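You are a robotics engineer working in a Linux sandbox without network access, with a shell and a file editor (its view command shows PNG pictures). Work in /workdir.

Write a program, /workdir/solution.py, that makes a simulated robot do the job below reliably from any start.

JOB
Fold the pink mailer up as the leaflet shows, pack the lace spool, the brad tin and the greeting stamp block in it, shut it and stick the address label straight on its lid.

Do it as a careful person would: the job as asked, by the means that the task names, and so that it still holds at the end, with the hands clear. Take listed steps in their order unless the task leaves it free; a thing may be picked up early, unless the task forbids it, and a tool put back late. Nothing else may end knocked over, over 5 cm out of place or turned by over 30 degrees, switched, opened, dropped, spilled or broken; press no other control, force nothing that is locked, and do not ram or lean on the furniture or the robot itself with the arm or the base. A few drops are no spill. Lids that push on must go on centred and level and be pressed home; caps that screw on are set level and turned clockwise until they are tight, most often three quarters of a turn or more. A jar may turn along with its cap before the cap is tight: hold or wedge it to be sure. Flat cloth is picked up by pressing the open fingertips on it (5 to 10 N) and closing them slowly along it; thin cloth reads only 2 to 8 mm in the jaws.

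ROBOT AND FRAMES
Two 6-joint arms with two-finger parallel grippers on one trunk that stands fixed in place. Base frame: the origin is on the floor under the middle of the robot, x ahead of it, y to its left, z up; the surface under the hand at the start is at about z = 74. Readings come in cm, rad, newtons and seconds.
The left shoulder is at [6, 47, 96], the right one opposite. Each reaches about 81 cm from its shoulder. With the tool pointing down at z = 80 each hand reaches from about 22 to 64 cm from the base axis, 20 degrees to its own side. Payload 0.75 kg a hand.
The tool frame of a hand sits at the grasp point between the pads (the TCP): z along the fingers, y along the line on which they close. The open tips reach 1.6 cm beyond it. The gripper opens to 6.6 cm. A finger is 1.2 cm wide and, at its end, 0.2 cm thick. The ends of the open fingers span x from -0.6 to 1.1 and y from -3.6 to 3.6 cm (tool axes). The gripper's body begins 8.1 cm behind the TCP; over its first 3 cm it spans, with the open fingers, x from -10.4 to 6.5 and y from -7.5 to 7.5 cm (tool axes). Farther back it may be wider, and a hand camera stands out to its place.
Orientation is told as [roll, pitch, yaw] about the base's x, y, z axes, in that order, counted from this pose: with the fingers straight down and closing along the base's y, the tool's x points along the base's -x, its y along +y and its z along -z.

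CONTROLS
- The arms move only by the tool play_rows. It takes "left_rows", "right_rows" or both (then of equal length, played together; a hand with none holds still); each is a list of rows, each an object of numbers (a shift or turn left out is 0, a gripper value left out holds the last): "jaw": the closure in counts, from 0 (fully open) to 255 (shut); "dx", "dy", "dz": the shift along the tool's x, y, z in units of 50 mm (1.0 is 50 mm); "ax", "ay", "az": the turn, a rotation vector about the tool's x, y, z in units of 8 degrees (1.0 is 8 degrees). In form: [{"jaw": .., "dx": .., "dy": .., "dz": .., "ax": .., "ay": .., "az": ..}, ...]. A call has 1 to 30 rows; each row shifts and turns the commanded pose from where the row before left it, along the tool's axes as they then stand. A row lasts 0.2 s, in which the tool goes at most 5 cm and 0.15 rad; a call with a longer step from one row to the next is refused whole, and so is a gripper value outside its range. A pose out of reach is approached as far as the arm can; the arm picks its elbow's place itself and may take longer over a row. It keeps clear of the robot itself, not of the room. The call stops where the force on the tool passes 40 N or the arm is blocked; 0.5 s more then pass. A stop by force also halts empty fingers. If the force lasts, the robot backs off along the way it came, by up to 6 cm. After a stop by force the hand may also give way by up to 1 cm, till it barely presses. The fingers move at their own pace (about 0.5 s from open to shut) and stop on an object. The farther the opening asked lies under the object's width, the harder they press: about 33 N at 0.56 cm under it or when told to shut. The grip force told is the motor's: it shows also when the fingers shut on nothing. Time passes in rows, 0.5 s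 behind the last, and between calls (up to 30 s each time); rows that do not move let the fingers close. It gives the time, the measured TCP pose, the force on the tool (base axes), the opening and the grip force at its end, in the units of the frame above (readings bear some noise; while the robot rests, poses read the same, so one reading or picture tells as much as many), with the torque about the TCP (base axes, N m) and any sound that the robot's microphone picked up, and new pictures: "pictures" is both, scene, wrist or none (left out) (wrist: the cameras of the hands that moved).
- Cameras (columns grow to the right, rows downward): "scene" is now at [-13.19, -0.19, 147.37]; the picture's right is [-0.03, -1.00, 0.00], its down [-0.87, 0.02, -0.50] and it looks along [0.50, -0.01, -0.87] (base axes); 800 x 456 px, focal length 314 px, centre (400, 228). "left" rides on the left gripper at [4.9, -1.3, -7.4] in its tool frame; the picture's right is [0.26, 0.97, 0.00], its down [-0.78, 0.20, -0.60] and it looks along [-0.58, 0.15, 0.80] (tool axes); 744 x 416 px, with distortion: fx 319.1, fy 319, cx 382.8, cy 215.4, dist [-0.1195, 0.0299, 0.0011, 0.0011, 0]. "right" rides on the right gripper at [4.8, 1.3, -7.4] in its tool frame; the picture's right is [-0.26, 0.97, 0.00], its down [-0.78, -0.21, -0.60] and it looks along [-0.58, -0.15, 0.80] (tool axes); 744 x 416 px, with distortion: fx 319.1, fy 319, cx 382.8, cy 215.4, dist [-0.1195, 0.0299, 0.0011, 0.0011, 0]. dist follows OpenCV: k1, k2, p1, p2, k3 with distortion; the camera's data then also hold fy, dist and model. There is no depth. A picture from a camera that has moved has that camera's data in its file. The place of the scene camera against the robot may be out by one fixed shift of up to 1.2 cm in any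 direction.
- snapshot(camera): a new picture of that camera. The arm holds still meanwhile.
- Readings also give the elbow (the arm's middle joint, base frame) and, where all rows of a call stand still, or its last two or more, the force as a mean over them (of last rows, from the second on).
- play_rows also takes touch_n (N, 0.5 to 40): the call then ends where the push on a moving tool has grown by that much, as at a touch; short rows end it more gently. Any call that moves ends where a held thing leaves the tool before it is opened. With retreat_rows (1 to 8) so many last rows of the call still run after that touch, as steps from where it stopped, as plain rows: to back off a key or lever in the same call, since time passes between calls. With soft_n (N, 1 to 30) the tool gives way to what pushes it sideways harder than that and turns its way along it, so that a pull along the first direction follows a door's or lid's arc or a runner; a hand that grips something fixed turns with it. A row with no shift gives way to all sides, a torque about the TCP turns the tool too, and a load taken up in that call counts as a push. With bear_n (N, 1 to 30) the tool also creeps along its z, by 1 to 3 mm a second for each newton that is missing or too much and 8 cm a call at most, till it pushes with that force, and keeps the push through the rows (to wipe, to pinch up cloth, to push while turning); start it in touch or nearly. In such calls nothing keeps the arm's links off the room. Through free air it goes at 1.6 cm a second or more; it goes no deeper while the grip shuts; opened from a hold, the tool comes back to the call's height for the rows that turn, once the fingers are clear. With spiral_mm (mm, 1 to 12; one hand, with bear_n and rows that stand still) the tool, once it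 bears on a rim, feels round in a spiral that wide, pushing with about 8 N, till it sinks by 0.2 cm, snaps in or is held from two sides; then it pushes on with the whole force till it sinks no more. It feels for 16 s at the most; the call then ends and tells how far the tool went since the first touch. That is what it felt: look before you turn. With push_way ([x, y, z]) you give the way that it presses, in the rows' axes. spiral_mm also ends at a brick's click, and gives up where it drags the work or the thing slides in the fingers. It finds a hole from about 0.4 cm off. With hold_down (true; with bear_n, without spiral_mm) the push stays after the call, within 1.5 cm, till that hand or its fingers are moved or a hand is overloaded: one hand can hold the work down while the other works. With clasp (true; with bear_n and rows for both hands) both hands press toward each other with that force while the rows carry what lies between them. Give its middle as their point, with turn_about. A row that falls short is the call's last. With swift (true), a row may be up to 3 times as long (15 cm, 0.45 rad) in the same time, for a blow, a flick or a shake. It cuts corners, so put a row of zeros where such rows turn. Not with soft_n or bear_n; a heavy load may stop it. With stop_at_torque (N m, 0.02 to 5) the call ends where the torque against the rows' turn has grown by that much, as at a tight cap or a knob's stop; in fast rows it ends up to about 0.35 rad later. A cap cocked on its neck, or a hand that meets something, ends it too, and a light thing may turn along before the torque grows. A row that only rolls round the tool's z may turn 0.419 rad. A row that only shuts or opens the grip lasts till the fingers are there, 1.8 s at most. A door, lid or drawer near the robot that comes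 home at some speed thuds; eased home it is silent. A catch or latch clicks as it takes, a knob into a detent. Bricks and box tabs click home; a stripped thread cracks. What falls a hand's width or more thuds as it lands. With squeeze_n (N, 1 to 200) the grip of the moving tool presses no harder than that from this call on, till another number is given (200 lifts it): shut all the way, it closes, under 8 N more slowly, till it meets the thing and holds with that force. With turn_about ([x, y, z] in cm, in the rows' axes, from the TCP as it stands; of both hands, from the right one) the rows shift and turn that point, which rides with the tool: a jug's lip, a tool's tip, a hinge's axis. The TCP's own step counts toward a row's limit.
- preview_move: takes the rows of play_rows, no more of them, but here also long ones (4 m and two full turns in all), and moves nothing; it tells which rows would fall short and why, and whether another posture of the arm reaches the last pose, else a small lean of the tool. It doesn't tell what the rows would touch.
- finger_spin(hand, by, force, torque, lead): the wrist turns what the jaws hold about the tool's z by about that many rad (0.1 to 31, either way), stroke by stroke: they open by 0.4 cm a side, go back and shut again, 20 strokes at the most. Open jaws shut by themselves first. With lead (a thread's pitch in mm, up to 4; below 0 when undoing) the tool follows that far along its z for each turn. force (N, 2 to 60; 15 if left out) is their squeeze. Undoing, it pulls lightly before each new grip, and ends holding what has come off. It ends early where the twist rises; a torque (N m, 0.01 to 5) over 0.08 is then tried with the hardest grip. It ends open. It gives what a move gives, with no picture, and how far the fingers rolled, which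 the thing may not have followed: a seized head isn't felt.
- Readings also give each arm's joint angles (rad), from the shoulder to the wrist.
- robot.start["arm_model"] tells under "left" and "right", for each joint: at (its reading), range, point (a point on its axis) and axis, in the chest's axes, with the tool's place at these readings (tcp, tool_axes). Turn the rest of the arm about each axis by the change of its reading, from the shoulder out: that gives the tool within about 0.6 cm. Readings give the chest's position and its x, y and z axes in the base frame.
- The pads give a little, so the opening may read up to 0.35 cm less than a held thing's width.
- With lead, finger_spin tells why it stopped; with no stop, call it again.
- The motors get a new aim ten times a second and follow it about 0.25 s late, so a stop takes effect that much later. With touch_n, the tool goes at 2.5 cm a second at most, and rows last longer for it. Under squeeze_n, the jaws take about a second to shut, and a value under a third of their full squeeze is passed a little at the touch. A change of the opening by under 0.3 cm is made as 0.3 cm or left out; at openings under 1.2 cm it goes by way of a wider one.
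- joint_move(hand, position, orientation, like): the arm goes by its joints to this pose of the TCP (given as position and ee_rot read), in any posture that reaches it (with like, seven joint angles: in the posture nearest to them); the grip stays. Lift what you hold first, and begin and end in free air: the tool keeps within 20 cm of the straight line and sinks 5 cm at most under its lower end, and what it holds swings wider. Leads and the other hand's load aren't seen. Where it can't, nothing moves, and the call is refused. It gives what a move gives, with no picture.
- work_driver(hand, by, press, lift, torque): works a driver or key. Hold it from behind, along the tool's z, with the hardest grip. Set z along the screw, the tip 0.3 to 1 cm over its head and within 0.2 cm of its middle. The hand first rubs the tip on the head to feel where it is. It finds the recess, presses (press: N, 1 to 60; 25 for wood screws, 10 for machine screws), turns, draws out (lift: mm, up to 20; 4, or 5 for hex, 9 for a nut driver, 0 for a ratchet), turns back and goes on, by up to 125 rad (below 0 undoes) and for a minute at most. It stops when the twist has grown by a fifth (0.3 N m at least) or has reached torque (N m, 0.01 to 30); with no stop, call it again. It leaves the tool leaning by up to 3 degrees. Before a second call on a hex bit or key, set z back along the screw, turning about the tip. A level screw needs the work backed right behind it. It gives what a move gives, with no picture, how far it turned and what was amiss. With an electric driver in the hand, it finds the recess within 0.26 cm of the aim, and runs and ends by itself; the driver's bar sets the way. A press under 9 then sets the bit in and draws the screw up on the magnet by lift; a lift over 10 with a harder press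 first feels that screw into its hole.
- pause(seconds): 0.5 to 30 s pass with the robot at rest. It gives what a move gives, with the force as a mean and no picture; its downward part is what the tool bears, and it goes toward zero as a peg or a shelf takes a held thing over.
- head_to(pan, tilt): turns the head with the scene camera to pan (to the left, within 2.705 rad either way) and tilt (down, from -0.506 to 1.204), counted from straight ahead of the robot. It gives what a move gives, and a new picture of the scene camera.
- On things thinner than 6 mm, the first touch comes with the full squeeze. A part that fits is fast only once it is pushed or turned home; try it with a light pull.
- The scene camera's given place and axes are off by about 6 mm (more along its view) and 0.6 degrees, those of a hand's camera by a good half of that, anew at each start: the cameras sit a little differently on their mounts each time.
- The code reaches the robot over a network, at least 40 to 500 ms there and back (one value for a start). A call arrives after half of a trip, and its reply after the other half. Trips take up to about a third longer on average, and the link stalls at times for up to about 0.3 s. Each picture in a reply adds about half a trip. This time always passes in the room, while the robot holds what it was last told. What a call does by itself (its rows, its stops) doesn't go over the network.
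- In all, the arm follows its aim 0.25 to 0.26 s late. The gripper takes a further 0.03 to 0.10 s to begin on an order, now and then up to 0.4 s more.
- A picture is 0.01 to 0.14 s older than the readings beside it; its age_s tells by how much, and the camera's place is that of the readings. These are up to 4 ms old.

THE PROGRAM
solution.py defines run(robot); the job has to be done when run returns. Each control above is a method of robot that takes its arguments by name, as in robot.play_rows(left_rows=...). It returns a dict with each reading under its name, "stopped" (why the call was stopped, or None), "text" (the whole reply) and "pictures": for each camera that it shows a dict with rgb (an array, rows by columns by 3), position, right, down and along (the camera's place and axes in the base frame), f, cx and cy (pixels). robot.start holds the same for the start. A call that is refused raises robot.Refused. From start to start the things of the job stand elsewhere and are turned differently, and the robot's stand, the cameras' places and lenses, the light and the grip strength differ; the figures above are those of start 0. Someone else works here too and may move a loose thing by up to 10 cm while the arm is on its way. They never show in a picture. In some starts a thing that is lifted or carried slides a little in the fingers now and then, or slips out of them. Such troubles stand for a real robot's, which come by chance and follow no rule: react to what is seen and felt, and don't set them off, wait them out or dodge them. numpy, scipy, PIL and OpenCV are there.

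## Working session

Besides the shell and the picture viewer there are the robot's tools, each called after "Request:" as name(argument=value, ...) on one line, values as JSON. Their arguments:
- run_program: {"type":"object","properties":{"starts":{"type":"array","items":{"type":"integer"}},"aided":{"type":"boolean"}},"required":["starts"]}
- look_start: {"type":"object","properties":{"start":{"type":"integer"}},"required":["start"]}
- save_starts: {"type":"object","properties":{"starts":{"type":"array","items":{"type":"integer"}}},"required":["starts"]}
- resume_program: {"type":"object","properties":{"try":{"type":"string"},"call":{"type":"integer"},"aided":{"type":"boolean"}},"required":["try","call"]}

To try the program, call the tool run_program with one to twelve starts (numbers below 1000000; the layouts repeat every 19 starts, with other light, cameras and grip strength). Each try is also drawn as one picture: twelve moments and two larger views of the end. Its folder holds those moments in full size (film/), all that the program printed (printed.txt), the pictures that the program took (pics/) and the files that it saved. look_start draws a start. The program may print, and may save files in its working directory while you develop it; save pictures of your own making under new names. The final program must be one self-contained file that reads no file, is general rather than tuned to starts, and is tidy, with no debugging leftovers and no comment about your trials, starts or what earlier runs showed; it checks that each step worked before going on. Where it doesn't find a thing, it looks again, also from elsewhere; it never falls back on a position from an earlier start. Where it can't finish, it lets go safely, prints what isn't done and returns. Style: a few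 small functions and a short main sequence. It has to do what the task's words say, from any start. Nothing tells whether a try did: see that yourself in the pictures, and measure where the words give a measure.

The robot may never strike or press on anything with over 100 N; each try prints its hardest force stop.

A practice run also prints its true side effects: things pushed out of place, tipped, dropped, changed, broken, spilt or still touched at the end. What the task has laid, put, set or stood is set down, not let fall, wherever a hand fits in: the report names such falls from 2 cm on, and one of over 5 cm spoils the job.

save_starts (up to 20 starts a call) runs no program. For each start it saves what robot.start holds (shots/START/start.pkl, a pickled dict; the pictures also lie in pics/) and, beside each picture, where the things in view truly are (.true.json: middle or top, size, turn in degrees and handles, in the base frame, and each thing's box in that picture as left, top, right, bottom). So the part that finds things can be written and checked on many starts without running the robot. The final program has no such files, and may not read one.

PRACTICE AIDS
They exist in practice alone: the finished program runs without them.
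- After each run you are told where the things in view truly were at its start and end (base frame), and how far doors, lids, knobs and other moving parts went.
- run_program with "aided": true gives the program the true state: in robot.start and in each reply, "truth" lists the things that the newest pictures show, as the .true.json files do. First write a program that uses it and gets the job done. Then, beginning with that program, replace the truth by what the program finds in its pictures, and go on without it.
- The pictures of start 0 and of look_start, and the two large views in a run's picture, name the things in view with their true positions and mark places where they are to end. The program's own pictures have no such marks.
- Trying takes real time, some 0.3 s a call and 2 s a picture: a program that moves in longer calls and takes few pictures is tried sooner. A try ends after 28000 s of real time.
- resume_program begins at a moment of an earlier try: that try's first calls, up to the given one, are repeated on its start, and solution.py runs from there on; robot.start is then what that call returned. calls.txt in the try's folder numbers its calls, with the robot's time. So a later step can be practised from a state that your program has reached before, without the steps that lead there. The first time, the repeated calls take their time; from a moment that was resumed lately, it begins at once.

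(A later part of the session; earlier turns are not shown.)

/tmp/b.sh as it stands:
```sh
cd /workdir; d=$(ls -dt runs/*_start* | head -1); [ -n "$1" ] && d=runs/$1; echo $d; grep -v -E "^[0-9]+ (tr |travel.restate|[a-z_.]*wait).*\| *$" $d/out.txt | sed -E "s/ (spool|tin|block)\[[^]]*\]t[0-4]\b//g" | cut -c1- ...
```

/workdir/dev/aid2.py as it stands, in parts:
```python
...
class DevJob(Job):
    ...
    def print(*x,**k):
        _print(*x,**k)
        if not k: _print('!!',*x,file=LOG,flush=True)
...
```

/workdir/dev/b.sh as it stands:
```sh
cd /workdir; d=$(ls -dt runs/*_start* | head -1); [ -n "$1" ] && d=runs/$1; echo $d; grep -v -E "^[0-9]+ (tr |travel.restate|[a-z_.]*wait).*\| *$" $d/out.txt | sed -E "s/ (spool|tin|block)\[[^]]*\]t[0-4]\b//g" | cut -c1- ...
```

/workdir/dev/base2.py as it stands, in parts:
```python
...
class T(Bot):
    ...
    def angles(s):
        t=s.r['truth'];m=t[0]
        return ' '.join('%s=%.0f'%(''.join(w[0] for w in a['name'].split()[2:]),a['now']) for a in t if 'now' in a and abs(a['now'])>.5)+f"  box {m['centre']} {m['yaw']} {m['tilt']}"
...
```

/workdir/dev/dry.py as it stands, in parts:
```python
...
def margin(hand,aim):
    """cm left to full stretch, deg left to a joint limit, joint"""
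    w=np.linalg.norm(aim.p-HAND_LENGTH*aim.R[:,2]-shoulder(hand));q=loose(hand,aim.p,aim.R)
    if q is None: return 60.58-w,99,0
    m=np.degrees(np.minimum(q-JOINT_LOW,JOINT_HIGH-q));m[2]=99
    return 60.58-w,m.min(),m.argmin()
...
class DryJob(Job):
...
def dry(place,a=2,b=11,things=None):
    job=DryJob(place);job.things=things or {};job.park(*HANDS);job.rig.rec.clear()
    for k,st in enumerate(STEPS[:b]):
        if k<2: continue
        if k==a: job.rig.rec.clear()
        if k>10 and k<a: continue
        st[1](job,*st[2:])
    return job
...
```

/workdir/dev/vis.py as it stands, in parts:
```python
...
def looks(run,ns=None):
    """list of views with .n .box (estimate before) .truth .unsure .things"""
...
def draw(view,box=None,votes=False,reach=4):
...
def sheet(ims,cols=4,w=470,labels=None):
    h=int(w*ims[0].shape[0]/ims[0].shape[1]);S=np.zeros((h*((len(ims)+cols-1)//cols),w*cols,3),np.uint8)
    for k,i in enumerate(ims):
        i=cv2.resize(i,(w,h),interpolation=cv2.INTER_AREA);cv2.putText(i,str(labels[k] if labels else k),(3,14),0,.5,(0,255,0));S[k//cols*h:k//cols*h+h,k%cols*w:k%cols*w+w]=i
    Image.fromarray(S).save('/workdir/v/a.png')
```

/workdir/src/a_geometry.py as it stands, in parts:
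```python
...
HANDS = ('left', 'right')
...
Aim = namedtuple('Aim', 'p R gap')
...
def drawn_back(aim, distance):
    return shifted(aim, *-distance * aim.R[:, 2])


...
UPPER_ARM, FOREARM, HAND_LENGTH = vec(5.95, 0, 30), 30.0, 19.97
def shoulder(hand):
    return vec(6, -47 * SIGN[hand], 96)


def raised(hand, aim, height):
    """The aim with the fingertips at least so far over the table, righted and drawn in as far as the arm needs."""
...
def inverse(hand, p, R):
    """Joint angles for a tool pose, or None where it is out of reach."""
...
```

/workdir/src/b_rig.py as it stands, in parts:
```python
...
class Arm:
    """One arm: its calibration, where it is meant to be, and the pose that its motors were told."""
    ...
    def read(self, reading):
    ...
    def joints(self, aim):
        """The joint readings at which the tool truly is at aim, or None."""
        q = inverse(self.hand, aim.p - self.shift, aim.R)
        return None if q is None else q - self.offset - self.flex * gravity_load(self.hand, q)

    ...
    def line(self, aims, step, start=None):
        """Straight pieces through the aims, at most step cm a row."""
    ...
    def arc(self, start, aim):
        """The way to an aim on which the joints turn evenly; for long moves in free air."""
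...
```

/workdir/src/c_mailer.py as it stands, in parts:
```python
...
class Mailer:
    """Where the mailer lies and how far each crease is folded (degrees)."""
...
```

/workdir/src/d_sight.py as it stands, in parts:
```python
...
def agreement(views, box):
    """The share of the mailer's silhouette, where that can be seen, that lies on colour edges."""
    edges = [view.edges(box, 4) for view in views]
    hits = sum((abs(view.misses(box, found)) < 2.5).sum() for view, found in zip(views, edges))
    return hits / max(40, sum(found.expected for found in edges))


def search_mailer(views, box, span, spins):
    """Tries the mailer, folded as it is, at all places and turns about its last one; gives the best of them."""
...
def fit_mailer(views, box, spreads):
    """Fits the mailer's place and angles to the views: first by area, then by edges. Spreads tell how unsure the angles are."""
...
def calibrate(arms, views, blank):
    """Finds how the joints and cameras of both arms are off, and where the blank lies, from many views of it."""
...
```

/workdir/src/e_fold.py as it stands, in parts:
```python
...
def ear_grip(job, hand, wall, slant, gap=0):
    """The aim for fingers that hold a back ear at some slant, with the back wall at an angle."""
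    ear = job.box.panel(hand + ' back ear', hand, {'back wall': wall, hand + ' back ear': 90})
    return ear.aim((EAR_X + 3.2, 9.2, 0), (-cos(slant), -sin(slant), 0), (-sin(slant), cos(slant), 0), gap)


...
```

View /workdir/runs/083_start37/film.png

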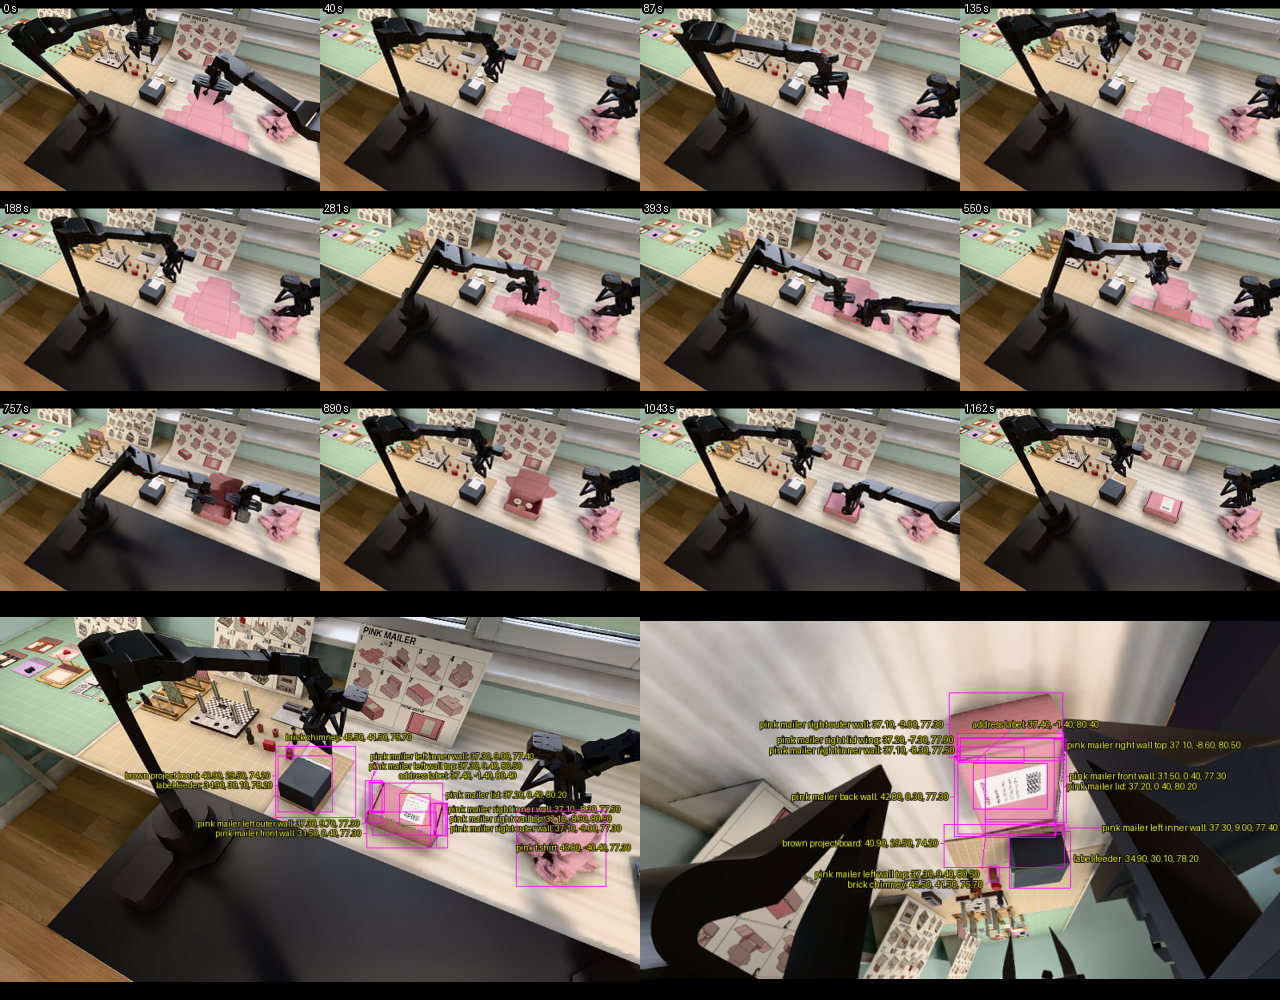

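```bash
cd /workdir; sh /tmp/b.sh 083_start37 2000 > /tmp/l37.txt; grep -n "^==" /tmp/l37.txt | head -30; sed -n '/^== 8/,/^== 9/p' /tmp/l37.txt; cat dev/vis.py
```

```text
2:== 0 finding the blank from call 0
6:== 1 sliding it into place from call 72
21:== 2 the front wall from call 100
43:== 3 the right front ear from call 132
52:== 4 the right back ear from call 145
67:== 5 the left front ear from call 166
76:== 6 the left back ear from call 181
91:== 7 squaring the front wall from call 202
100:== 8 the back wall from call 215
140:== 9 the left side from call 273
167:== 10 the right side from call 304
201:== 11 packing the stamp block from call 347
223:== 12 packing the brad tin from call 377
237:== 13 packing the lace spool from call 392
251:== 14 the tuck flap from call 407
264:== 15 the right wing from call 427
275:== 16 the left wing from call 442
290:== 17 shutting the lid from call 464
299:== 18 the label from call 480
318:== 19 pressing the label on from call 504
338:== end at call 527
== 8 the back wall from call 215
  217 look lr a0.99 [-0.5 -0.4 -0.7] lfe=96/85
  219 look r a0.97 [-0.5 -0.3 -0.8] lfe=95/85
221 repin.pin l [2 0.9 0.5] e[-1.6 0.9 3.2] F[0 1 24] w0.0 |  box[37.4 -5.5 -87 0] 
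  222 look r a0.94 [-0.5 -0.3 -0.9] lfe=95/85
224 crease_back_wall.grip r [9 9 3.4] e[0 -0.2 0.1] F[0 0 5] w0.2 |  
225 crease_back_wall.swing_back_wall r [9 4.3 4.5] e[0.3 0.6 0] F[1 1 4] w0.2 | bw=60 rbe=92 
227 crease_back_wall.swing_back_wall r [9.1 7.1 4.5] e[0.1 0 -0.2] F[5 -5 1] w0.2 | bw=25 
228 let_go.grip r [9 7.2 4.6] e[0 0.1 -0.1] F[3 -4 1] w2.5 | rbe=89 
229 crease_back_wall.let_go r [8.9 6.5 9.7] e[-0.1 0.2 0.1] F[0 1 -4] w2.5 |  
  231 look r a0.95 [-0.5 -0.4 -0.8] bw=25/25 lfe=94/85
!! the back wall: a place is out of reach
232 withdraw.release r [21.8 -0.5 19.4] e[0.1 0 0.2] F[0 2 -2] w6.6 |  
233 release.grip r [21.8 -0.5 19.5] e[0.1 0 0.2] F[0 1 -3] w6.6 |  
234 withdraw.release r [23.8 -0.7 25] e[0 -0.1 0.2] F[0 1 -3] w6.6 |  
236 withdraw.release l [1.9 0.9 0.7] e[-0.2 0.1 0.1] F[-3 3 -4] w0.0 |  box[37.4 -5.5 -87 2] 
237 release.grip l [1.9 0.9 0.7] e[-0.2 0 0.2] F[-4 2 -3] w2.5 |  
238 withdraw.release l [4.7 0.9 6] e[0 0.1 0] F[-5 4 -3] w2.5 | fw=88 lfe=83 box[36.8 -4.4 -87 25] 
  242 look lr a0.83 [-0.9 -0.3 -1] fw=101/88 bw=0/25 lfe=92/83
  244 look lr a0.85 [-0.9 -0.3 -0.9] fw=100/88 bw=0/25 lfe=91/83
  246 look r a0.91 [-0.9 -0.2 -0.9] fw=101/88 bw=-1/25 lfe=92/83
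249 slide.both l [13 4 0.4] e[-0.5 0.3 1] F[-1 -1 18] w0.0 r [12.9 4 0.2] e[-0.4 0.4 0.6] F[-1 0 13] w0.0 |  box[36.2 -4.4 -87 0] 
250 slide.both l [11.8 5.3 0.4] e[-0.5 0.1 1.2] F[9 -9 19] w0.0 r [14.1 4.4 0.2] e[-0.5 0.2 0.7] F[-5 4 2] w0.0 |  box[37.1 -5.3 -89 0] 
251 slide.both l [11.7 5.4 2.8] e[-0.1 0.1 -0.1] F[-1 0 -4] w0.0 r [14.1 4.6 2.8] e[0 0.1 0.1] F[0 0 -3] w0.0 |  box[37.3 -5.4 -89 10] 
252 tr l [21.7 0.6 19.1] e[0 0.1 0.1] F[-4 5 0] w6.6 |  box[37.8 -5.4 -89 26] 
  255 look lr a0.91 [-0.9 -0.4 -0.8] fw=100/89 bw=0/26 lfe=91/83
  257 look r a0.91 [-0.8 -0.2 -0.7] fw=101/89 bw=-1/26 lfe=92/83
258 tr l [2 1 2.5] e[0 0 0] F[0 0 1] w0.0 | fw=92 box[37.5 -5.4 -89 19] 
259 repin.pin l [1.9 1 0.5] e[-1.6 1.1 3.3] F[-1 0 24] w0.0 |  box[37.3 -5.5 -89 0] 
  260 look r a0.94 [-0.5 -0.4 -0.9] 
262 fold_back_wall.raise_back_wall r [9.1 7.4 4.4] e[0.1 0 -0.2] F[-6 10 -2] w3.0 |  
263 raise_back_wall.grip r [8.8 7.3 4.4] e[-0.1 -0.1 -0.2] F[-8 11 -1] w0.2 |  
264 raise_back_wall.swing_back_wall r [8.9 5 4.6] e[-0.3 0.2 0.3] F[-6 5 0] w0.2 | bw=55 
265 raise_back_wall.unpin l [4.3 1.3 6] e[0 0.1 0] F[-7 5 -3] w0.0 |  
268 raise_back_wall.swing_back_wall r [9 3.1 4] e[-0.7 0.5 0.9] F[-3 2 6] w0.2 | bw=78 
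269 raise_back_wall.swing_back_wall r [9 2.7 3.5] e[-0.2 0.2 0.1] F[-1 0 5] w0.2 | bw=87 
  270 look l a0.89 [-0.5 -0.5 -1.4] bw=86/87
  271 look l a0.89 [-0.4 -0.5 -1.4] 
272 fold_back_wall.trim_back_wall r [8.8 2.5 3.4] e[-0.3 0.2 0.1] F[-1 0 6] w0.2 | bw=88 
  273 look l a0.89 [-0.5 -0.5 -1.4] 
== 9 the left side from call 273
import glob,pickle,time,sys
exec(''.join(open(f).read() for f in sorted(glob.glob('/workdir/src/[a-g]_*.py'))))
np.set_printoptions(precision=2,suppress=True,linewidth=170)
from PIL import Image
def short(n): return ''.join(w[0] for w in n.split())
class Rec: pass
def looks(run,ns=None):
    """list of views with .n .box (estimate before) .truth .unsure .things"""
    out=[]
    for d in pickle.load(open(f'/workdir/runs/{run}/looks.pkl','rb')):
        if ns is not None and d['n'] not in ns: continue
        arms={}
        for h in HANDS: arms[h]=Arm.__new__(Arm);arms[h].__dict__=dict(d['arms'][h])
        pic=dict(d['pic']);pic['rgb']=cv2.imdecode(pic['rgb'],1)
        v=View(pic,arms[d['hand']],arms[OTHER[d['hand']]]);v.n=d['n'];v.hand=d['hand'];v.unsure=d['unsure'];v.things=d['things'];v.pic=pic;v.other=arms[OTHER[d['hand']]]
        v.box=Mailer(0,0,0);v.box.__dict__=pickle.loads(d['box'])
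        T=d['ang'];v.truth=None
        if 'box' in T:
            v.truth=Mailer(*T['box'][:3]);v.truth.angles.update({n:a for n,a in T.items() if n!='box'})
        out.append(v)
    return out
def draw(view,box=None,votes=False,reach=4):
    im=view.rgb.copy();im[~view.clear]=im[~view.clear]*.6+(0,0,60)
    if votes: im=np.dstack([128+127*view.votes]*3)
    im=np.ascontiguousarray(im.astype(np.uint8))
    if box is not None:
        for f in box.faces(CORNERS,view.camera.origin): cv2.polylines(im,[np.int32(16*np.clip(view.pixels(f),-1e4,1e4))],True,(0,90,255),1,cv2.LINE_AA,4)
        if reach:
            for p in view.edges(box,reach).pixels: cv2.circle(im,np.int32(16*p),24,(0,200,0),-1,cv2.LINE_AA,4)
    return im
def sheet(ims,cols=4,w=470,labels=None):
    h=int(w*ims[0].shape[0]/ims[0].shape[1]);S=np.zeros((h*((len(ims)+cols-1)//cols),w*cols,3),np.uint8)
    for k,i in enumerate(ims):
        i=cv2.resize(i,(w,h),interpolation=cv2.INTER_AREA);cv2.putText(i,str(labels[k] if labels else k),(3,14),0,.5,(0,255,0));S[k//cols*h:k//cols*h+h,k%cols*w:k%cols*w+w]=i
    Image.fromarray(S).save('/workdir/v/a.png')
```

```bash
cd /workdir; cat dev/dry.py /tmp/d2.py
```

```text
import glob,pickle,sys,traceback
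exec(''.join(open(f).read() for f in sorted(glob.glob('/workdir/src/[a-g]_*.py'))))
np.set_printoptions(precision=1,suppress=True,linewidth=170)
START=pickle.load(open('/workdir/shots/0/start.pkl','rb'))
class Robot:
    start=START
    class Refused(Exception): pass
def where():
    st=[f.name for f in traceback.extract_stack() if f.name not in('play','move','both','where','<module>','<lambda>','dry','arc','travel','approach','<listcomp>','main')]
    return '.'.join(st[-2:])
_inv=inverse
def loose(hand,p,R):
    global JOINT_LOW,JOINT_HIGH
    a,b=JOINT_LOW,JOINT_HIGH;JOINT_LOW,JOINT_HIGH=a-9,b+9
    q=_inv(hand,p,R);JOINT_LOW,JOINT_HIGH=a,b;return q
def margin(hand,aim):
    """cm left to full stretch, deg left to a joint limit, joint"""
    w=np.linalg.norm(aim.p-HAND_LENGTH*aim.R[:,2]-shoulder(hand));q=loose(hand,aim.p,aim.R)
    if q is None: return 60.58-w,99,0
    m=np.degrees(np.minimum(q-JOINT_LOW,JOINT_HIGH-q));m[2]=99
    return 60.58-w,m.min(),m.argmin()
class DryRig(Rig):
    def play(s,paths,**k):
        w=where()
        for i in range(max(map(len,paths.values()))):
            for h,p in paths.items():
                a=p[min(i,len(p)-1)];arm=s.arms[h];arm.aim=a;q=loose(h,a.p,a.R)
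                if q is not None: arm.q=q
                s.rec.append((w,h,a,s.arms[OTHER[h]].aim));s.more.append((bool(k.get('free')),s.job.box.changed((),vec(0,0,0)),dict(s.job.things),s.job.step))
        return True
    def grip(s,h,gap,squeeze=200):
        s.arms[h].aim=s.arms[h].aim._replace(gap=gap);s.arms[h].gap=gap or 4.1;s.clicks+=1;s.play({h:[s.arms[h].aim]});return s.arms[h].gap
    def wait(s,t): pass
    def take(s,r): pass
    def restate(s,h): pass
_arc=Arm.arc
def arc(s,a,b):
    try: return _arc(s,a,b)
    except Failed: return [b]
Arm.arc=arc
class DryJob(Job):
    def __init__(s,place):
        Job.__init__(s,Robot);s.rig=DryRig(Robot);s.rig.rec=[];s.rig.more=[];s.rig.job=s;s.step=0;s.place=vec(*place);s.box=Mailer(*place)
    def look(s):
        if s.box.angles['back wall']==85: s.box.angles['back wall']=88
        if s.box.angles['lid']==80: s.box.angles['lid']=90
        return s.box.angles
    def glance(s,*a): return a[-1]!=1
    def view(s,h): return None
spot=lambda *a:vec(0,0,0)
def dry(place,a=2,b=11,things=None):
    job=DryJob(place);job.things=things or {};job.park(*HANDS);job.rig.rec.clear()
    for k,st in enumerate(STEPS[:b]):
        if k<2: continue
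        if k==a: job.rig.rec.clear()
        if k>10 and k<a: continue
        st[1](job,*st[2:])
    return job
def tight(job,cm=1.5,deg=6):
    out={}
    for w,h,a,_ in job.rig.rec:
        r,m,j=margin(h,a);o=out.setdefault(w+':'+h[0],[99,99,0]);o[0]=min(o[0],r)
        if m<o[1]: o[1:]=m,j
    return ' '.join(f'{k}'+(f' {o[0]:.1f}cm' if o[0]<cm else '')+(f' j{o[2]}:{o[1]:.0f}' if o[1]<deg else '')+';' for k,o in out.items() if o[0]<cm or o[1]<deg)

Arm.true_pose=lambda s,q=None: s.aim[:2] if hasattr(s,'aim') else forward(s.hand,s.q)
def layout(n):
    import json;T={}
    for f in glob.glob(f'/workdir/shots/{n}/pics/*.true.json'):
        for x in json.load(open(f))['things']: T[{'greeting stamp block':'stamp block','address label':'label'}.get(x['name'],x['name'])]=x
    return {k:vec(*T[k]['centre'][:2],LOOKS[k].bottom,T[k]['yaw']) for k in LOOKS},vec(*T['pink mailer']['centre'][:2],T['pink mailer']['yaw'])
def whole(n,a=2,b=20,things=None):
    th,_=layout(n);th.update(things or {})
    job=DryJob((37.1,np.clip(th['label'][1]-34.5,-7.7,-5.8),-90));job.things=th;job.park(*HANDS);job.rig.rec.clear();job.rig.more.clear()
    for k,st in enumerate(STEPS[:b]):
        if k<2: continue
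        job.step=k
        try: st[1](job,*st[2:])
        except Failed as e: print('FAILED',n,k,e)
    return job
def dist(P,blocks):
    out=[]
    for frame,middle,size in blocks:
        b=abs(frame.local(P)-middle)-np.divide(size,2);out.append((np.linalg.norm(np.maximum(b,0),axis=1)+np.minimum(b.max(1),0)).min())
    return out
def report(job,a=2,lim=1.2,only_free=True):
    from scipy.spatial import cKDTree
    out={}
    for (w,h,aim,o),(free,box,things,k) in zip(job.rig.rec,job.rig.more):
        if k<a: continue
        P=aim.p+np.vstack(hand_parts(aim.gap))@aim.R.T;F=level(things['label']);B={'deck':(BASE,(-2,0,78),(40,200,10.6))}
        B['feeder']=(F,(0,4.05,-4),(12,11.8,8))
        if free:
            for nm,c in CORNERS.items():
                if nm!='base' and box.panel(nm).point(np.c_[c,0*c[:,0]])[:,2].max()>75: B[nm]=(box.panel(nm),(*(c.min(0)+c.max(0))/2,0),(*np.ptp(c,axis=0),CARD))
        D=dict(zip(B,dist(P,B.values())))
        D['other']=cKDTree(P[::2]).query(o.p+np.vstack(hand_parts(o.gap))[::2]@o.R.T)[0].min()-1
        r,m,j=margin(h,aim);D['reach']=r;D[f'j{j}']=m/4
        for nm,d in D.items():
            if d<lim: key=f"{k}{h[0]} {w.split('.')[-1]}{'*' if free else ''}";out.setdefault(key,{});out[key][nm]=min(out[key].get(nm,9),d)
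    return out
def show(out): return '; '.join(k+' '+','.join(f'{"".join(w[0] for w in n.split()) if " " in n else n}={d:.1f}' for n,d in v.items()) for k,v in out.items())
exec(open('dev/dry.py').read())
a=int(sys.argv[1])
for n in map(int,sys.argv[2:] or range(19)):
    print(n,show(report(whole(n),a)),flush=True)
```

```bash
cd /workdir; cat > /tmp/q1.py <<'E'
exec(open('dev/vis.py').read())
for run,n in (('083_start37',231),):
    S=pickle.load(open(f'runs/{run}/states.pkl','rb'));st=pickle.loads(S[n])
    class J: pass
    job=J();job.box=Mailer(0,0,0);job.box.__dict__=st['box']
    arm=Arm.__new__(Arm);arm.__dict__={**st['arms']['right'],'aim':Aim(*st['arms']['right']['aim'])}
    print(job.box.place,job.box.angles['back wall'],np.degrees(arm.offset))
    aim=drawn_back(ear_grip(job,'right',job.box.angles['back wall'],52,3),5)
    over=raised('right',aim,15)
    for a in [over]+arm.line([aim],2,start=over):
        w=a.p-HAND_LENGTH*a.R[:,2]-shoulder('right')
        print(a.p,np.linalg.norm(w).round(1),arm.joints(a), inverse('right',a.p,a.R))
E
python3 /tmp/q1.py
```

```text
[ 36.91  -5.75 -87.93] 30 [-2.25 -0.89  1.06  4.38  2.15 -1.34]
[ 46.03 -14.8   90.6 ] 59.0 [ 0.64  0.94  0.62  0.14  1.86 -2.52] [ 0.6   0.93  0.65  0.21  1.89 -2.54]
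[ 46.22 -14.67  88.7 ] 58.9 [ 0.64  0.96  0.64  0.13  1.81 -2.53] [ 0.6   0.95  0.68  0.21  1.84 -2.55]
[ 46.41 -14.54  86.81] 58.7 [ 0.64  0.98  0.66  0.13  1.77 -2.53] [ 0.6   0.97  0.69  0.21  1.8  -2.56]
[ 46.6  -14.41  84.91] 58.7 [ 0.64  1.01  0.66  0.13  1.74 -2.54] [ 0.6   1.    0.7   0.21  1.77 -2.57]
```

```bash
cd /workdir; cat > /tmp/q1.py <<'E'
exec(open('dev/vis.py').read())
for run,n in (('083_start37',232),):
    S=pickle.load(open(f'runs/{run}/states.pkl','rb'));st=pickle.loads(S[n]);s0=pickle.loads(S[231])
    class J: pass
    job=J();job.box=Mailer(0,0,0);job.box.__dict__=st['box']
    arm=Arm.__new__(Arm);arm.__dict__={**s0['arms']['right'],'aim':Aim(*s0['arms']['right']['aim'])}
    print(job.box.place,job.box.angles['back wall'],np.degrees(arm.offset))
    aim=drawn_back(ear_grip(job,'right',job.box.angles['back wall'],52,3),5)
    over=raised('right',aim,15);up=raised('right',arm.aim,15)
    for a in arm.line([up],3)+arm.arc(up,over)+[over]+arm.line([aim],2,start=over):
        w=a.p-HAND_LENGTH*a.R[:,2]-shoulder('right')
        print(a.p,np.linalg.norm(w).round(1),arm.joints(a), inverse('right',a.p,a.R))
    print(arm.shift)
E
python3 /tmp/q1.py | tail -12
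```

```text
[ 37.32 -21.51  90.52] 38.4 [ 0.86  0.16  1.94 -0.44  0.82 -1.57] [ 0.82  0.15  1.96 -0.37  0.85 -1.59]
[ 37.26 -20.38  90.48] 38.5 [ 0.9   0.17  1.94 -0.51  0.8  -1.59] [ 0.86  0.16  1.96 -0.44  0.84 -1.61]
[ 37.14 -19.15  90.47] 38.6 [ 0.94  0.19  1.94 -0.58  0.79 -1.61] [ 0.9   0.17  1.96 -0.51  0.82 -1.63]
[ 36.93 -17.84  90.49] 38.6 [ 0.98  0.2   1.93 -0.65  0.77 -1.63] [ 0.94  0.19  1.95 -0.57  0.8  -1.65]
[ 36.62 -16.44  90.54] 38.7 [ 1.02  0.21  1.93 -0.71  0.75 -1.65] [ 0.98  0.2   1.95 -0.64  0.79 -1.67]
[ 36.21 -14.96  90.6 ] 38.8 [ 1.06  0.22  1.93 -0.78  0.74 -1.67] [ 1.02  0.21  1.95 -0.71  0.77 -1.69]
[ 36.21 -14.96  90.6 ] 38.8 [ 1.06  0.22  1.93 -0.78  0.74 -1.67] [ 1.02  0.21  1.95 -0.71  0.77 -1.69]
[ 36.21 -14.96  88.79] 38.3 [ 1.06  0.26  1.95 -0.82  0.7  -1.61] [ 1.02  0.25  1.97 -0.75  0.73 -1.63]
[ 36.21 -14.96  86.98] 37.9 [ 1.06  0.3   1.96 -0.87  0.66 -1.55] [ 1.02  0.29  1.99 -0.79  0.69 -1.58]
[ 36.21 -14.96  85.17] 37.5 [ 1.06  0.34  1.98 -0.92  0.62 -1.49] [ 1.02  0.33  2.   -0.84  0.65 -1.51]
[ 36.21 -14.96  83.36] 37.3 [ 1.06  0.38  1.99 -0.97  0.58 -1.42] [ 1.02  0.37  2.01 -0.9   0.62 -1.44]
[ 0.01 -0.2  -0.04]
```

```bash
cd /workdir; sed -i "s/job.box.angles\['back wall'\],52/25,52/" /tmp/q1.py; python3 /tmp/q1.py | tail -12
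```

```text
[ 44.66 -19.09  93.71] 54.1 [ 0.54  0.62  1.11  0.22  1.59 -2.11] [ 0.5   0.61  1.13  0.3   1.63 -2.14]
[ 45.02 -18.32  93.2 ] 55.4 [ 0.56  0.68  1.01  0.21  1.66 -2.19] [ 0.52  0.67  1.03  0.29  1.69 -2.22]
[ 45.28 -17.61  92.62] 56.5 [ 0.57  0.75  0.91  0.2   1.73 -2.28] [ 0.53  0.74  0.94  0.28  1.76 -2.3 ]
[ 45.42 -16.97  92.  ] 57.5 [ 0.59  0.82  0.81  0.2   1.79 -2.36] [ 0.55  0.81  0.84  0.27  1.82 -2.39]
[ 45.46 -16.41  91.32] 58.3 [ 0.6   0.88  0.71  0.19  1.86 -2.44] [ 0.56  0.87  0.74  0.26  1.89 -2.47]
[ 45.38 -15.92  90.6 ] 59.1 [ 0.62  0.95  0.61  0.18  1.93 -2.53] [ 0.58  0.94  0.65  0.25  1.96 -2.56]
[ 45.38 -15.92  90.6 ] 59.1 [ 0.62  0.95  0.61  0.18  1.93 -2.53] [ 0.58  0.94  0.65  0.25  1.96 -2.56]
[ 45.91 -15.57  89.09] 59.4 [ 0.62  1.01  0.56  0.18  1.93 -2.53] [ 0.58  0.99  0.59  0.25  1.95 -2.56]
[ 46.45 -15.22  87.57] 59.8 [ 0.62  1.07  0.49  0.18  1.93 -2.53] [ 0.58  1.05  0.53  0.25  1.96 -2.55]
[ 46.98 -14.88  86.06] 60.2 [ 0.62  1.15  0.38  0.18  1.96 -2.52] [ 0.58  1.13  0.43  0.26  1.98 -2.55]
[ 47.52 -14.53  84.54] 60.6 None None
[ 0.01 -0.2  -0.04]
```

```bash
cd /workdir; cat > /tmp/q2.py <<'E'
exec(open('dev/dry.py').read())
for pl in ((37.1,-5.8,-90),(38.2,-4.6,-86),(38.2,-4.6,-94)):
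    job=DryJob(pl)
    print(pl,[(f,round(margin('right',ear_grip(job,'right',f,52))[0],1),round(margin('right',drawn_back(ear_grip(job,'right',f,52),5))[0],1)) for f in (15,20,25,30,35)], [round(margin('right',ear_grip(job,'right',f,20))[0],1) for f in (0,5,15)])
E
python3 /tmp/q2.py; grep -h "crease_back_wall.swing" runs/08[0-3]*/out.txt | grep -o "bw=[0-9]*" | tr '\n' ' '
```

```text
(37.1, -5.8, -90) [(15, np.float64(-0.7), np.float64(-3.4)), (20, np.float64(0.9), np.float64(-1.5)), (25, np.float64(2.6), np.float64(0.4)), (30, np.float64(4.3), np.float64(2.3)), (35, np.float64(6.0), np.float64(4.3))] [np.float64(3.2), np.float64(4.9), np.float64(8.3)]
(38.2, -4.6, -86) [(15, np.float64(-3.6), np.float64(-6.3)), (20, np.float64(-1.9), np.float64(-4.4)), (25, np.float64(-0.2), np.float64(-2.4)), (30, np.float64(1.6), np.float64(-0.4)), (35, np.float64(3.4), np.float64(1.7))] [np.float64(0.5), np.float64(2.2), np.float64(5.8)]
(38.2, -4.6, -94) [(15, np.float64(-0.9), np.float64(-3.5)), (20, np.float64(0.6), np.float64(-1.7)), (25, np.float64(2.2), np.float64(0.1)), (30, np.float64(3.8), np.float64(2.0)), (35, np.float64(5.5), np.float64(3.9))] [np.float64(2.8), np.float64(4.4), np.float64(7.7)]
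bw=63 bw=30 bw=62 bw=29 bw=63 bw=28 bw=63 bw=30 bw=63 bw=30 bw=63 bw=29 bw=63 bw=29 bw=63 bw=30 bw=63 bw=28 bw=63 bw=29 bw=62 bw=28 bw=63 bw=30 bw=63 bw=29 bw=60 bw=25 
```

```bash
cd /workdir; cat > /tmp/q3.py <<'E'
exec(open('dev/vis.py').read())
V=looks('083_start37',range(0,39));print(len(V),[v.n for v in V])
arms={h:[v.arm for v in V if v.hand==h][0] for h in HANDS}
for v in V: v.arm=arms[v.hand]
t=time.time()
blank=search_mailer(V[:2],Mailer(30.1,-6,-90),16,range(-180,180,8));print(blank.place,V[0].truth and V[0].truth.place)
first=[fit_mailer([v],search_mailer([v],blank,7,range(-9,10,3)),{}) for v in V]
for v,f in zip(V,first): print(v.hand,f.place,round(agreement([v],f),2))
sheet([draw(v,f) for v,f in zip(V,first)])
box=calibrate(list(arms.values()),V,blank);print(box.place,[round(agreement([v],box),2) for v in V],time.time()-t)
for a in arms.values(): print(np.degrees(a.offset),a.flex,a.mount,a.shift)
E
python3 /tmp/q3.py
```

```text
16 [7, 8, 10, 12, 14, 16, 18, 20, 22, 25, 27, 29, 31, 33, 35, 37]
[31.1 -7.  34. ] [ 26.2  -3.9 -86. ]
left [28.63 -2.73 32.09] 0.21
right [ 29.08 -10.74  35.32] 0.31
left [32.57 -5.6  27.91] 0.17
left [31.08 -4.82 38.14] 0.14
left [30.42 -4.7  34.57] 0.22
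left [35.4  -7.35 27.64] 0.15
left [32.65 -4.4  40.12] 0.37
left [29.11 -4.88 35.82] 0.26
left [27.95 -4.   32.52] 0.22
right [ 34.96 -10.36  50.06] 0.3
right [37.08 -8.78 33.77] 0.17
right [37.68 -1.24 26.2 ] 0.2
right [38.26 -6.29 38.78] 0.12
right [38.5  -1.48 22.65] 0.18
right [33.23 -5.76 18.05] 0.23
right [ 29.03 -10.73  37.68] 0.19
[30.01 -3.08 35.89] [np.float64(0.18), np.float64(0.17), np.float64(0.07), np.float64(0.15), np.float64(0.24), np.float64(0.13), np.float64(0.24), np.float64(0.26), np.float64(0.25), np.float64(0.1), np.float64(0.13), np.float64(0.2), np.float64(0.13), np.float64(0.1), np.float64(0.08), np.float64(0.07)] 11.767352104187012
[ -1.23   5.78 -11.77   1.98  -0.49  -1.3 ] [-0.   -0.    0.05  0.    0.04 -0.  ] [-0.2  -1.15 -2.55 -0.04  0.02  0.  ] [0.03 0.03 1.28]
[ 5.88 -1.59  4.84  2.64 -2.44 -0.48] [-0.    0.01 -0.02 -0.12  0.18  0.  ] [-0.01 -1.9  -1.25  0.01  0.03  0.  ] [-0.02 -0.04  1.77]
```

View /workdir/v/a.png

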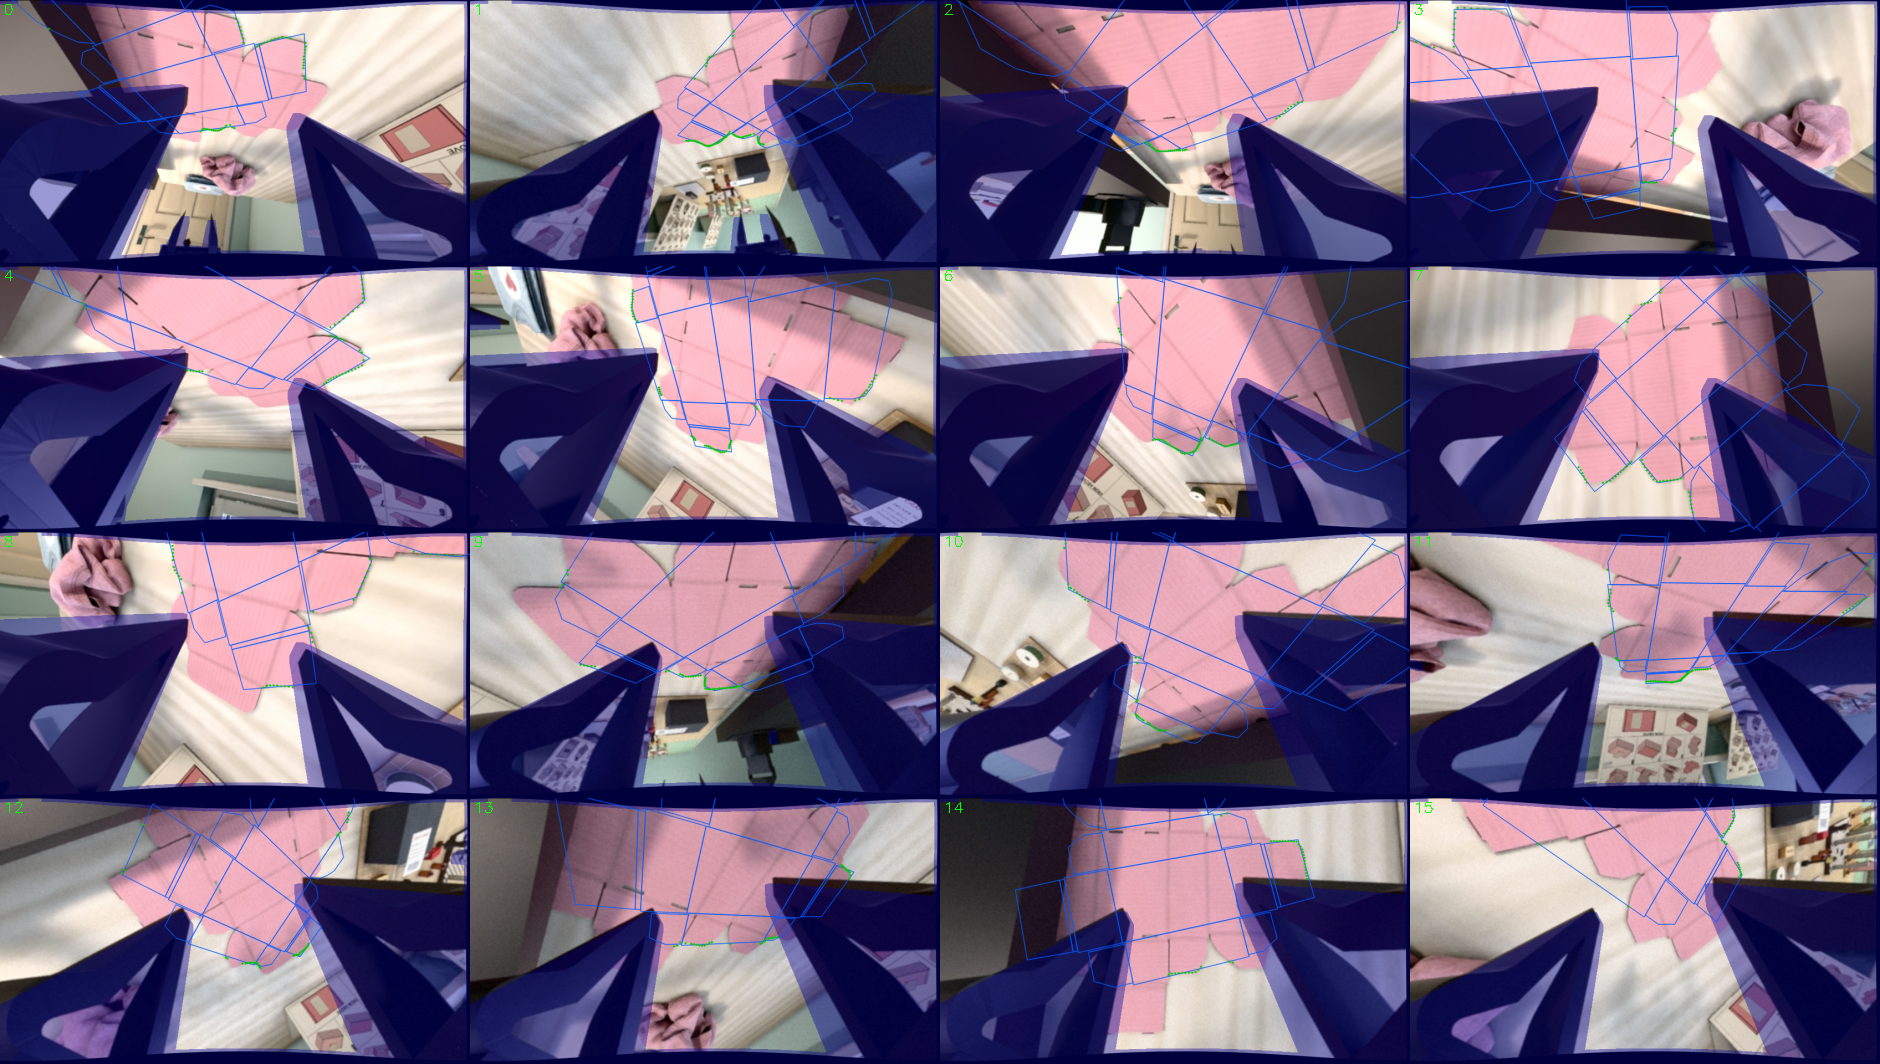

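```bash
cd /workdir; for d in runs/07[5-9]* runs/08*; do [ -f $d/out.txt ] || continue; a=$(grep -m1 " look " $d/out.txt | grep -o "\[.*\]" | head -1); b=$(sed -n '/^== 3/,$p' $d/out.txt | grep " look " | head -12 | grep -o "\[[^]]*\]" | tr -d '[]' | awk '{x+=$1;y+=$2;z+=$3;n++}END{if(n)printf "%.2f %.2f %.2f",x/n,y/n,z/n}'); c=$(grep -m1 -o "box\[[^]]*\]" $d/out.txt); echo "$d $c first $a later $b $(grep -h 'crease_back_wall.swing' $d/out.txt | grep -o 'bw=[0-9]*' | tr '\n' ' ')"; done; ls runs/08*/looks.pkl runs/07[5-9]*/looks.pkl
```

```text
runs/075_start0 box[31.5 -7 -54 0] first [-0.1 -0.1 0.3] later -0.18 -0.13 -0.02 
runs/076_start0 box[39 0 -90 0] first [-0.5 0 0] later  
runs/077_start0 box[39 0 -90 0] first [0 -0.1 0.1] later  
runs/078_start0 box[39 0 -90 0] first [0 -0.1 0.1] later  
runs/079_start1 box[33.2 -6.1 -127 0] first [0.4 0.2 0] later 0.42 0.31 0.38 
runs/079_start2 box[28 -4.6 -65 0] first [0.3 0.2 0.3] later 0.34 0.27 0.43 
runs/079_start3 box[31.2 -2.5 -92 0] first [-0.2 0 0.6] later -0.28 -0.12 0.17 
runs/079_start4 box[31.7 -9.6 -78 0] first [-0.3 0.2 -0.2] later -0.35 0.08 0.10 
runs/080_start1 box[33.2 -6.1 -127 0] first [0.4 0.2 -0.1] later 0.43 0.22 0.58 bw=63 bw=30 
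runs/080_start3 box[31.2 -2.5 -92 0] first [-0.2 0 0.6] later -0.25 -0.08 0.38 bw=62 bw=29 
runs/080_start4 box[31.7 -9.6 -78 0] first [-0.4 0.2 -0.2] later -0.43 0.01 0.06 bw=63 bw=28 
runs/080_start5 box[28.7 -3.7 -118 0] first [0.2 -0.1 -0.3] later 0.09 -0.03 0.28 bw=63 bw=30 
runs/081_start18 box[26.2 -3.9 -86 0] first [-0.5 -0.3 -1.1] later -0.60 -0.43 -0.85 bw=63 bw=30 
runs/081_start3 box[31.2 -2.5 -92 0] first [-0.3 0 0.6] later -0.38 -0.14 0.13 bw=63 bw=29 
runs/081_start4 box[31.7 -9.6 -78 0] first [-0.3 0.1 -0.2] later  
runs/081_start9 box[30.3 -11.5 -107 0] first [0.6 0.3 0] later 0.59 0.27 -0.27 bw=63 bw=29 
runs/082_start22 box[31.2 -2.5 -92 0] first [-0.2 0 0.6] later -0.24 -0.06 0.22 bw=63 bw=30 
runs/082_start23 box[31.7 -9.6 -78 0] first [-0.3 0.1 -0.1] later -0.37 -0.03 0.34 bw=63 bw=28 
runs/082_start28 box[30.3 -11.5 -107 0] first [0.6 0.2 -0.1] later 0.56 0.17 -0.29 bw=63 bw=29 
runs/082_start37 box[26.2 -3.9 -86 0] first [-0.4 -0.3 -1.3] later -0.48 -0.44 -0.77 bw=62 bw=28 
runs/083_start22 box[31.2 -2.5 -92 0] first [-0.2 0 0.6] later -0.24 -0.13 0.03 bw=63 bw=30 
runs/083_start23 box[31.7 -9.6 -78 0] first [-0.3 0.1 -0.1] later -0.38 0.08 0.27 bw=63 bw=29 
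runs/083_start37 box[26.2 -3.9 -86 0] first [-0.4 -0.3 -1.3] later -0.50 -0.42 -1.09 bw=60 bw=25 
runs/075_start0/looks.pkl
runs/076_start0/looks.pkl
runs/077_start0/looks.pkl
runs/078_start0/looks.pkl
runs/079_start1/looks.pkl
runs/079_start2/looks.pkl
runs/079_start3/looks.pkl
runs/079_start4/looks.pkl
runs/080_start1/looks.pkl
runs/080_start3/looks.pkl
runs/080_start4/looks.pkl
runs/080_start5/looks.pkl
runs/081_start18/looks.pkl
runs/081_start3/looks.pkl
runs/081_start4/looks.pkl
runs/081_start9/looks.pkl
runs/083_start22/looks.pkl
runs/083_start23/looks.pkl
runs/083_start37/looks.pkl
```

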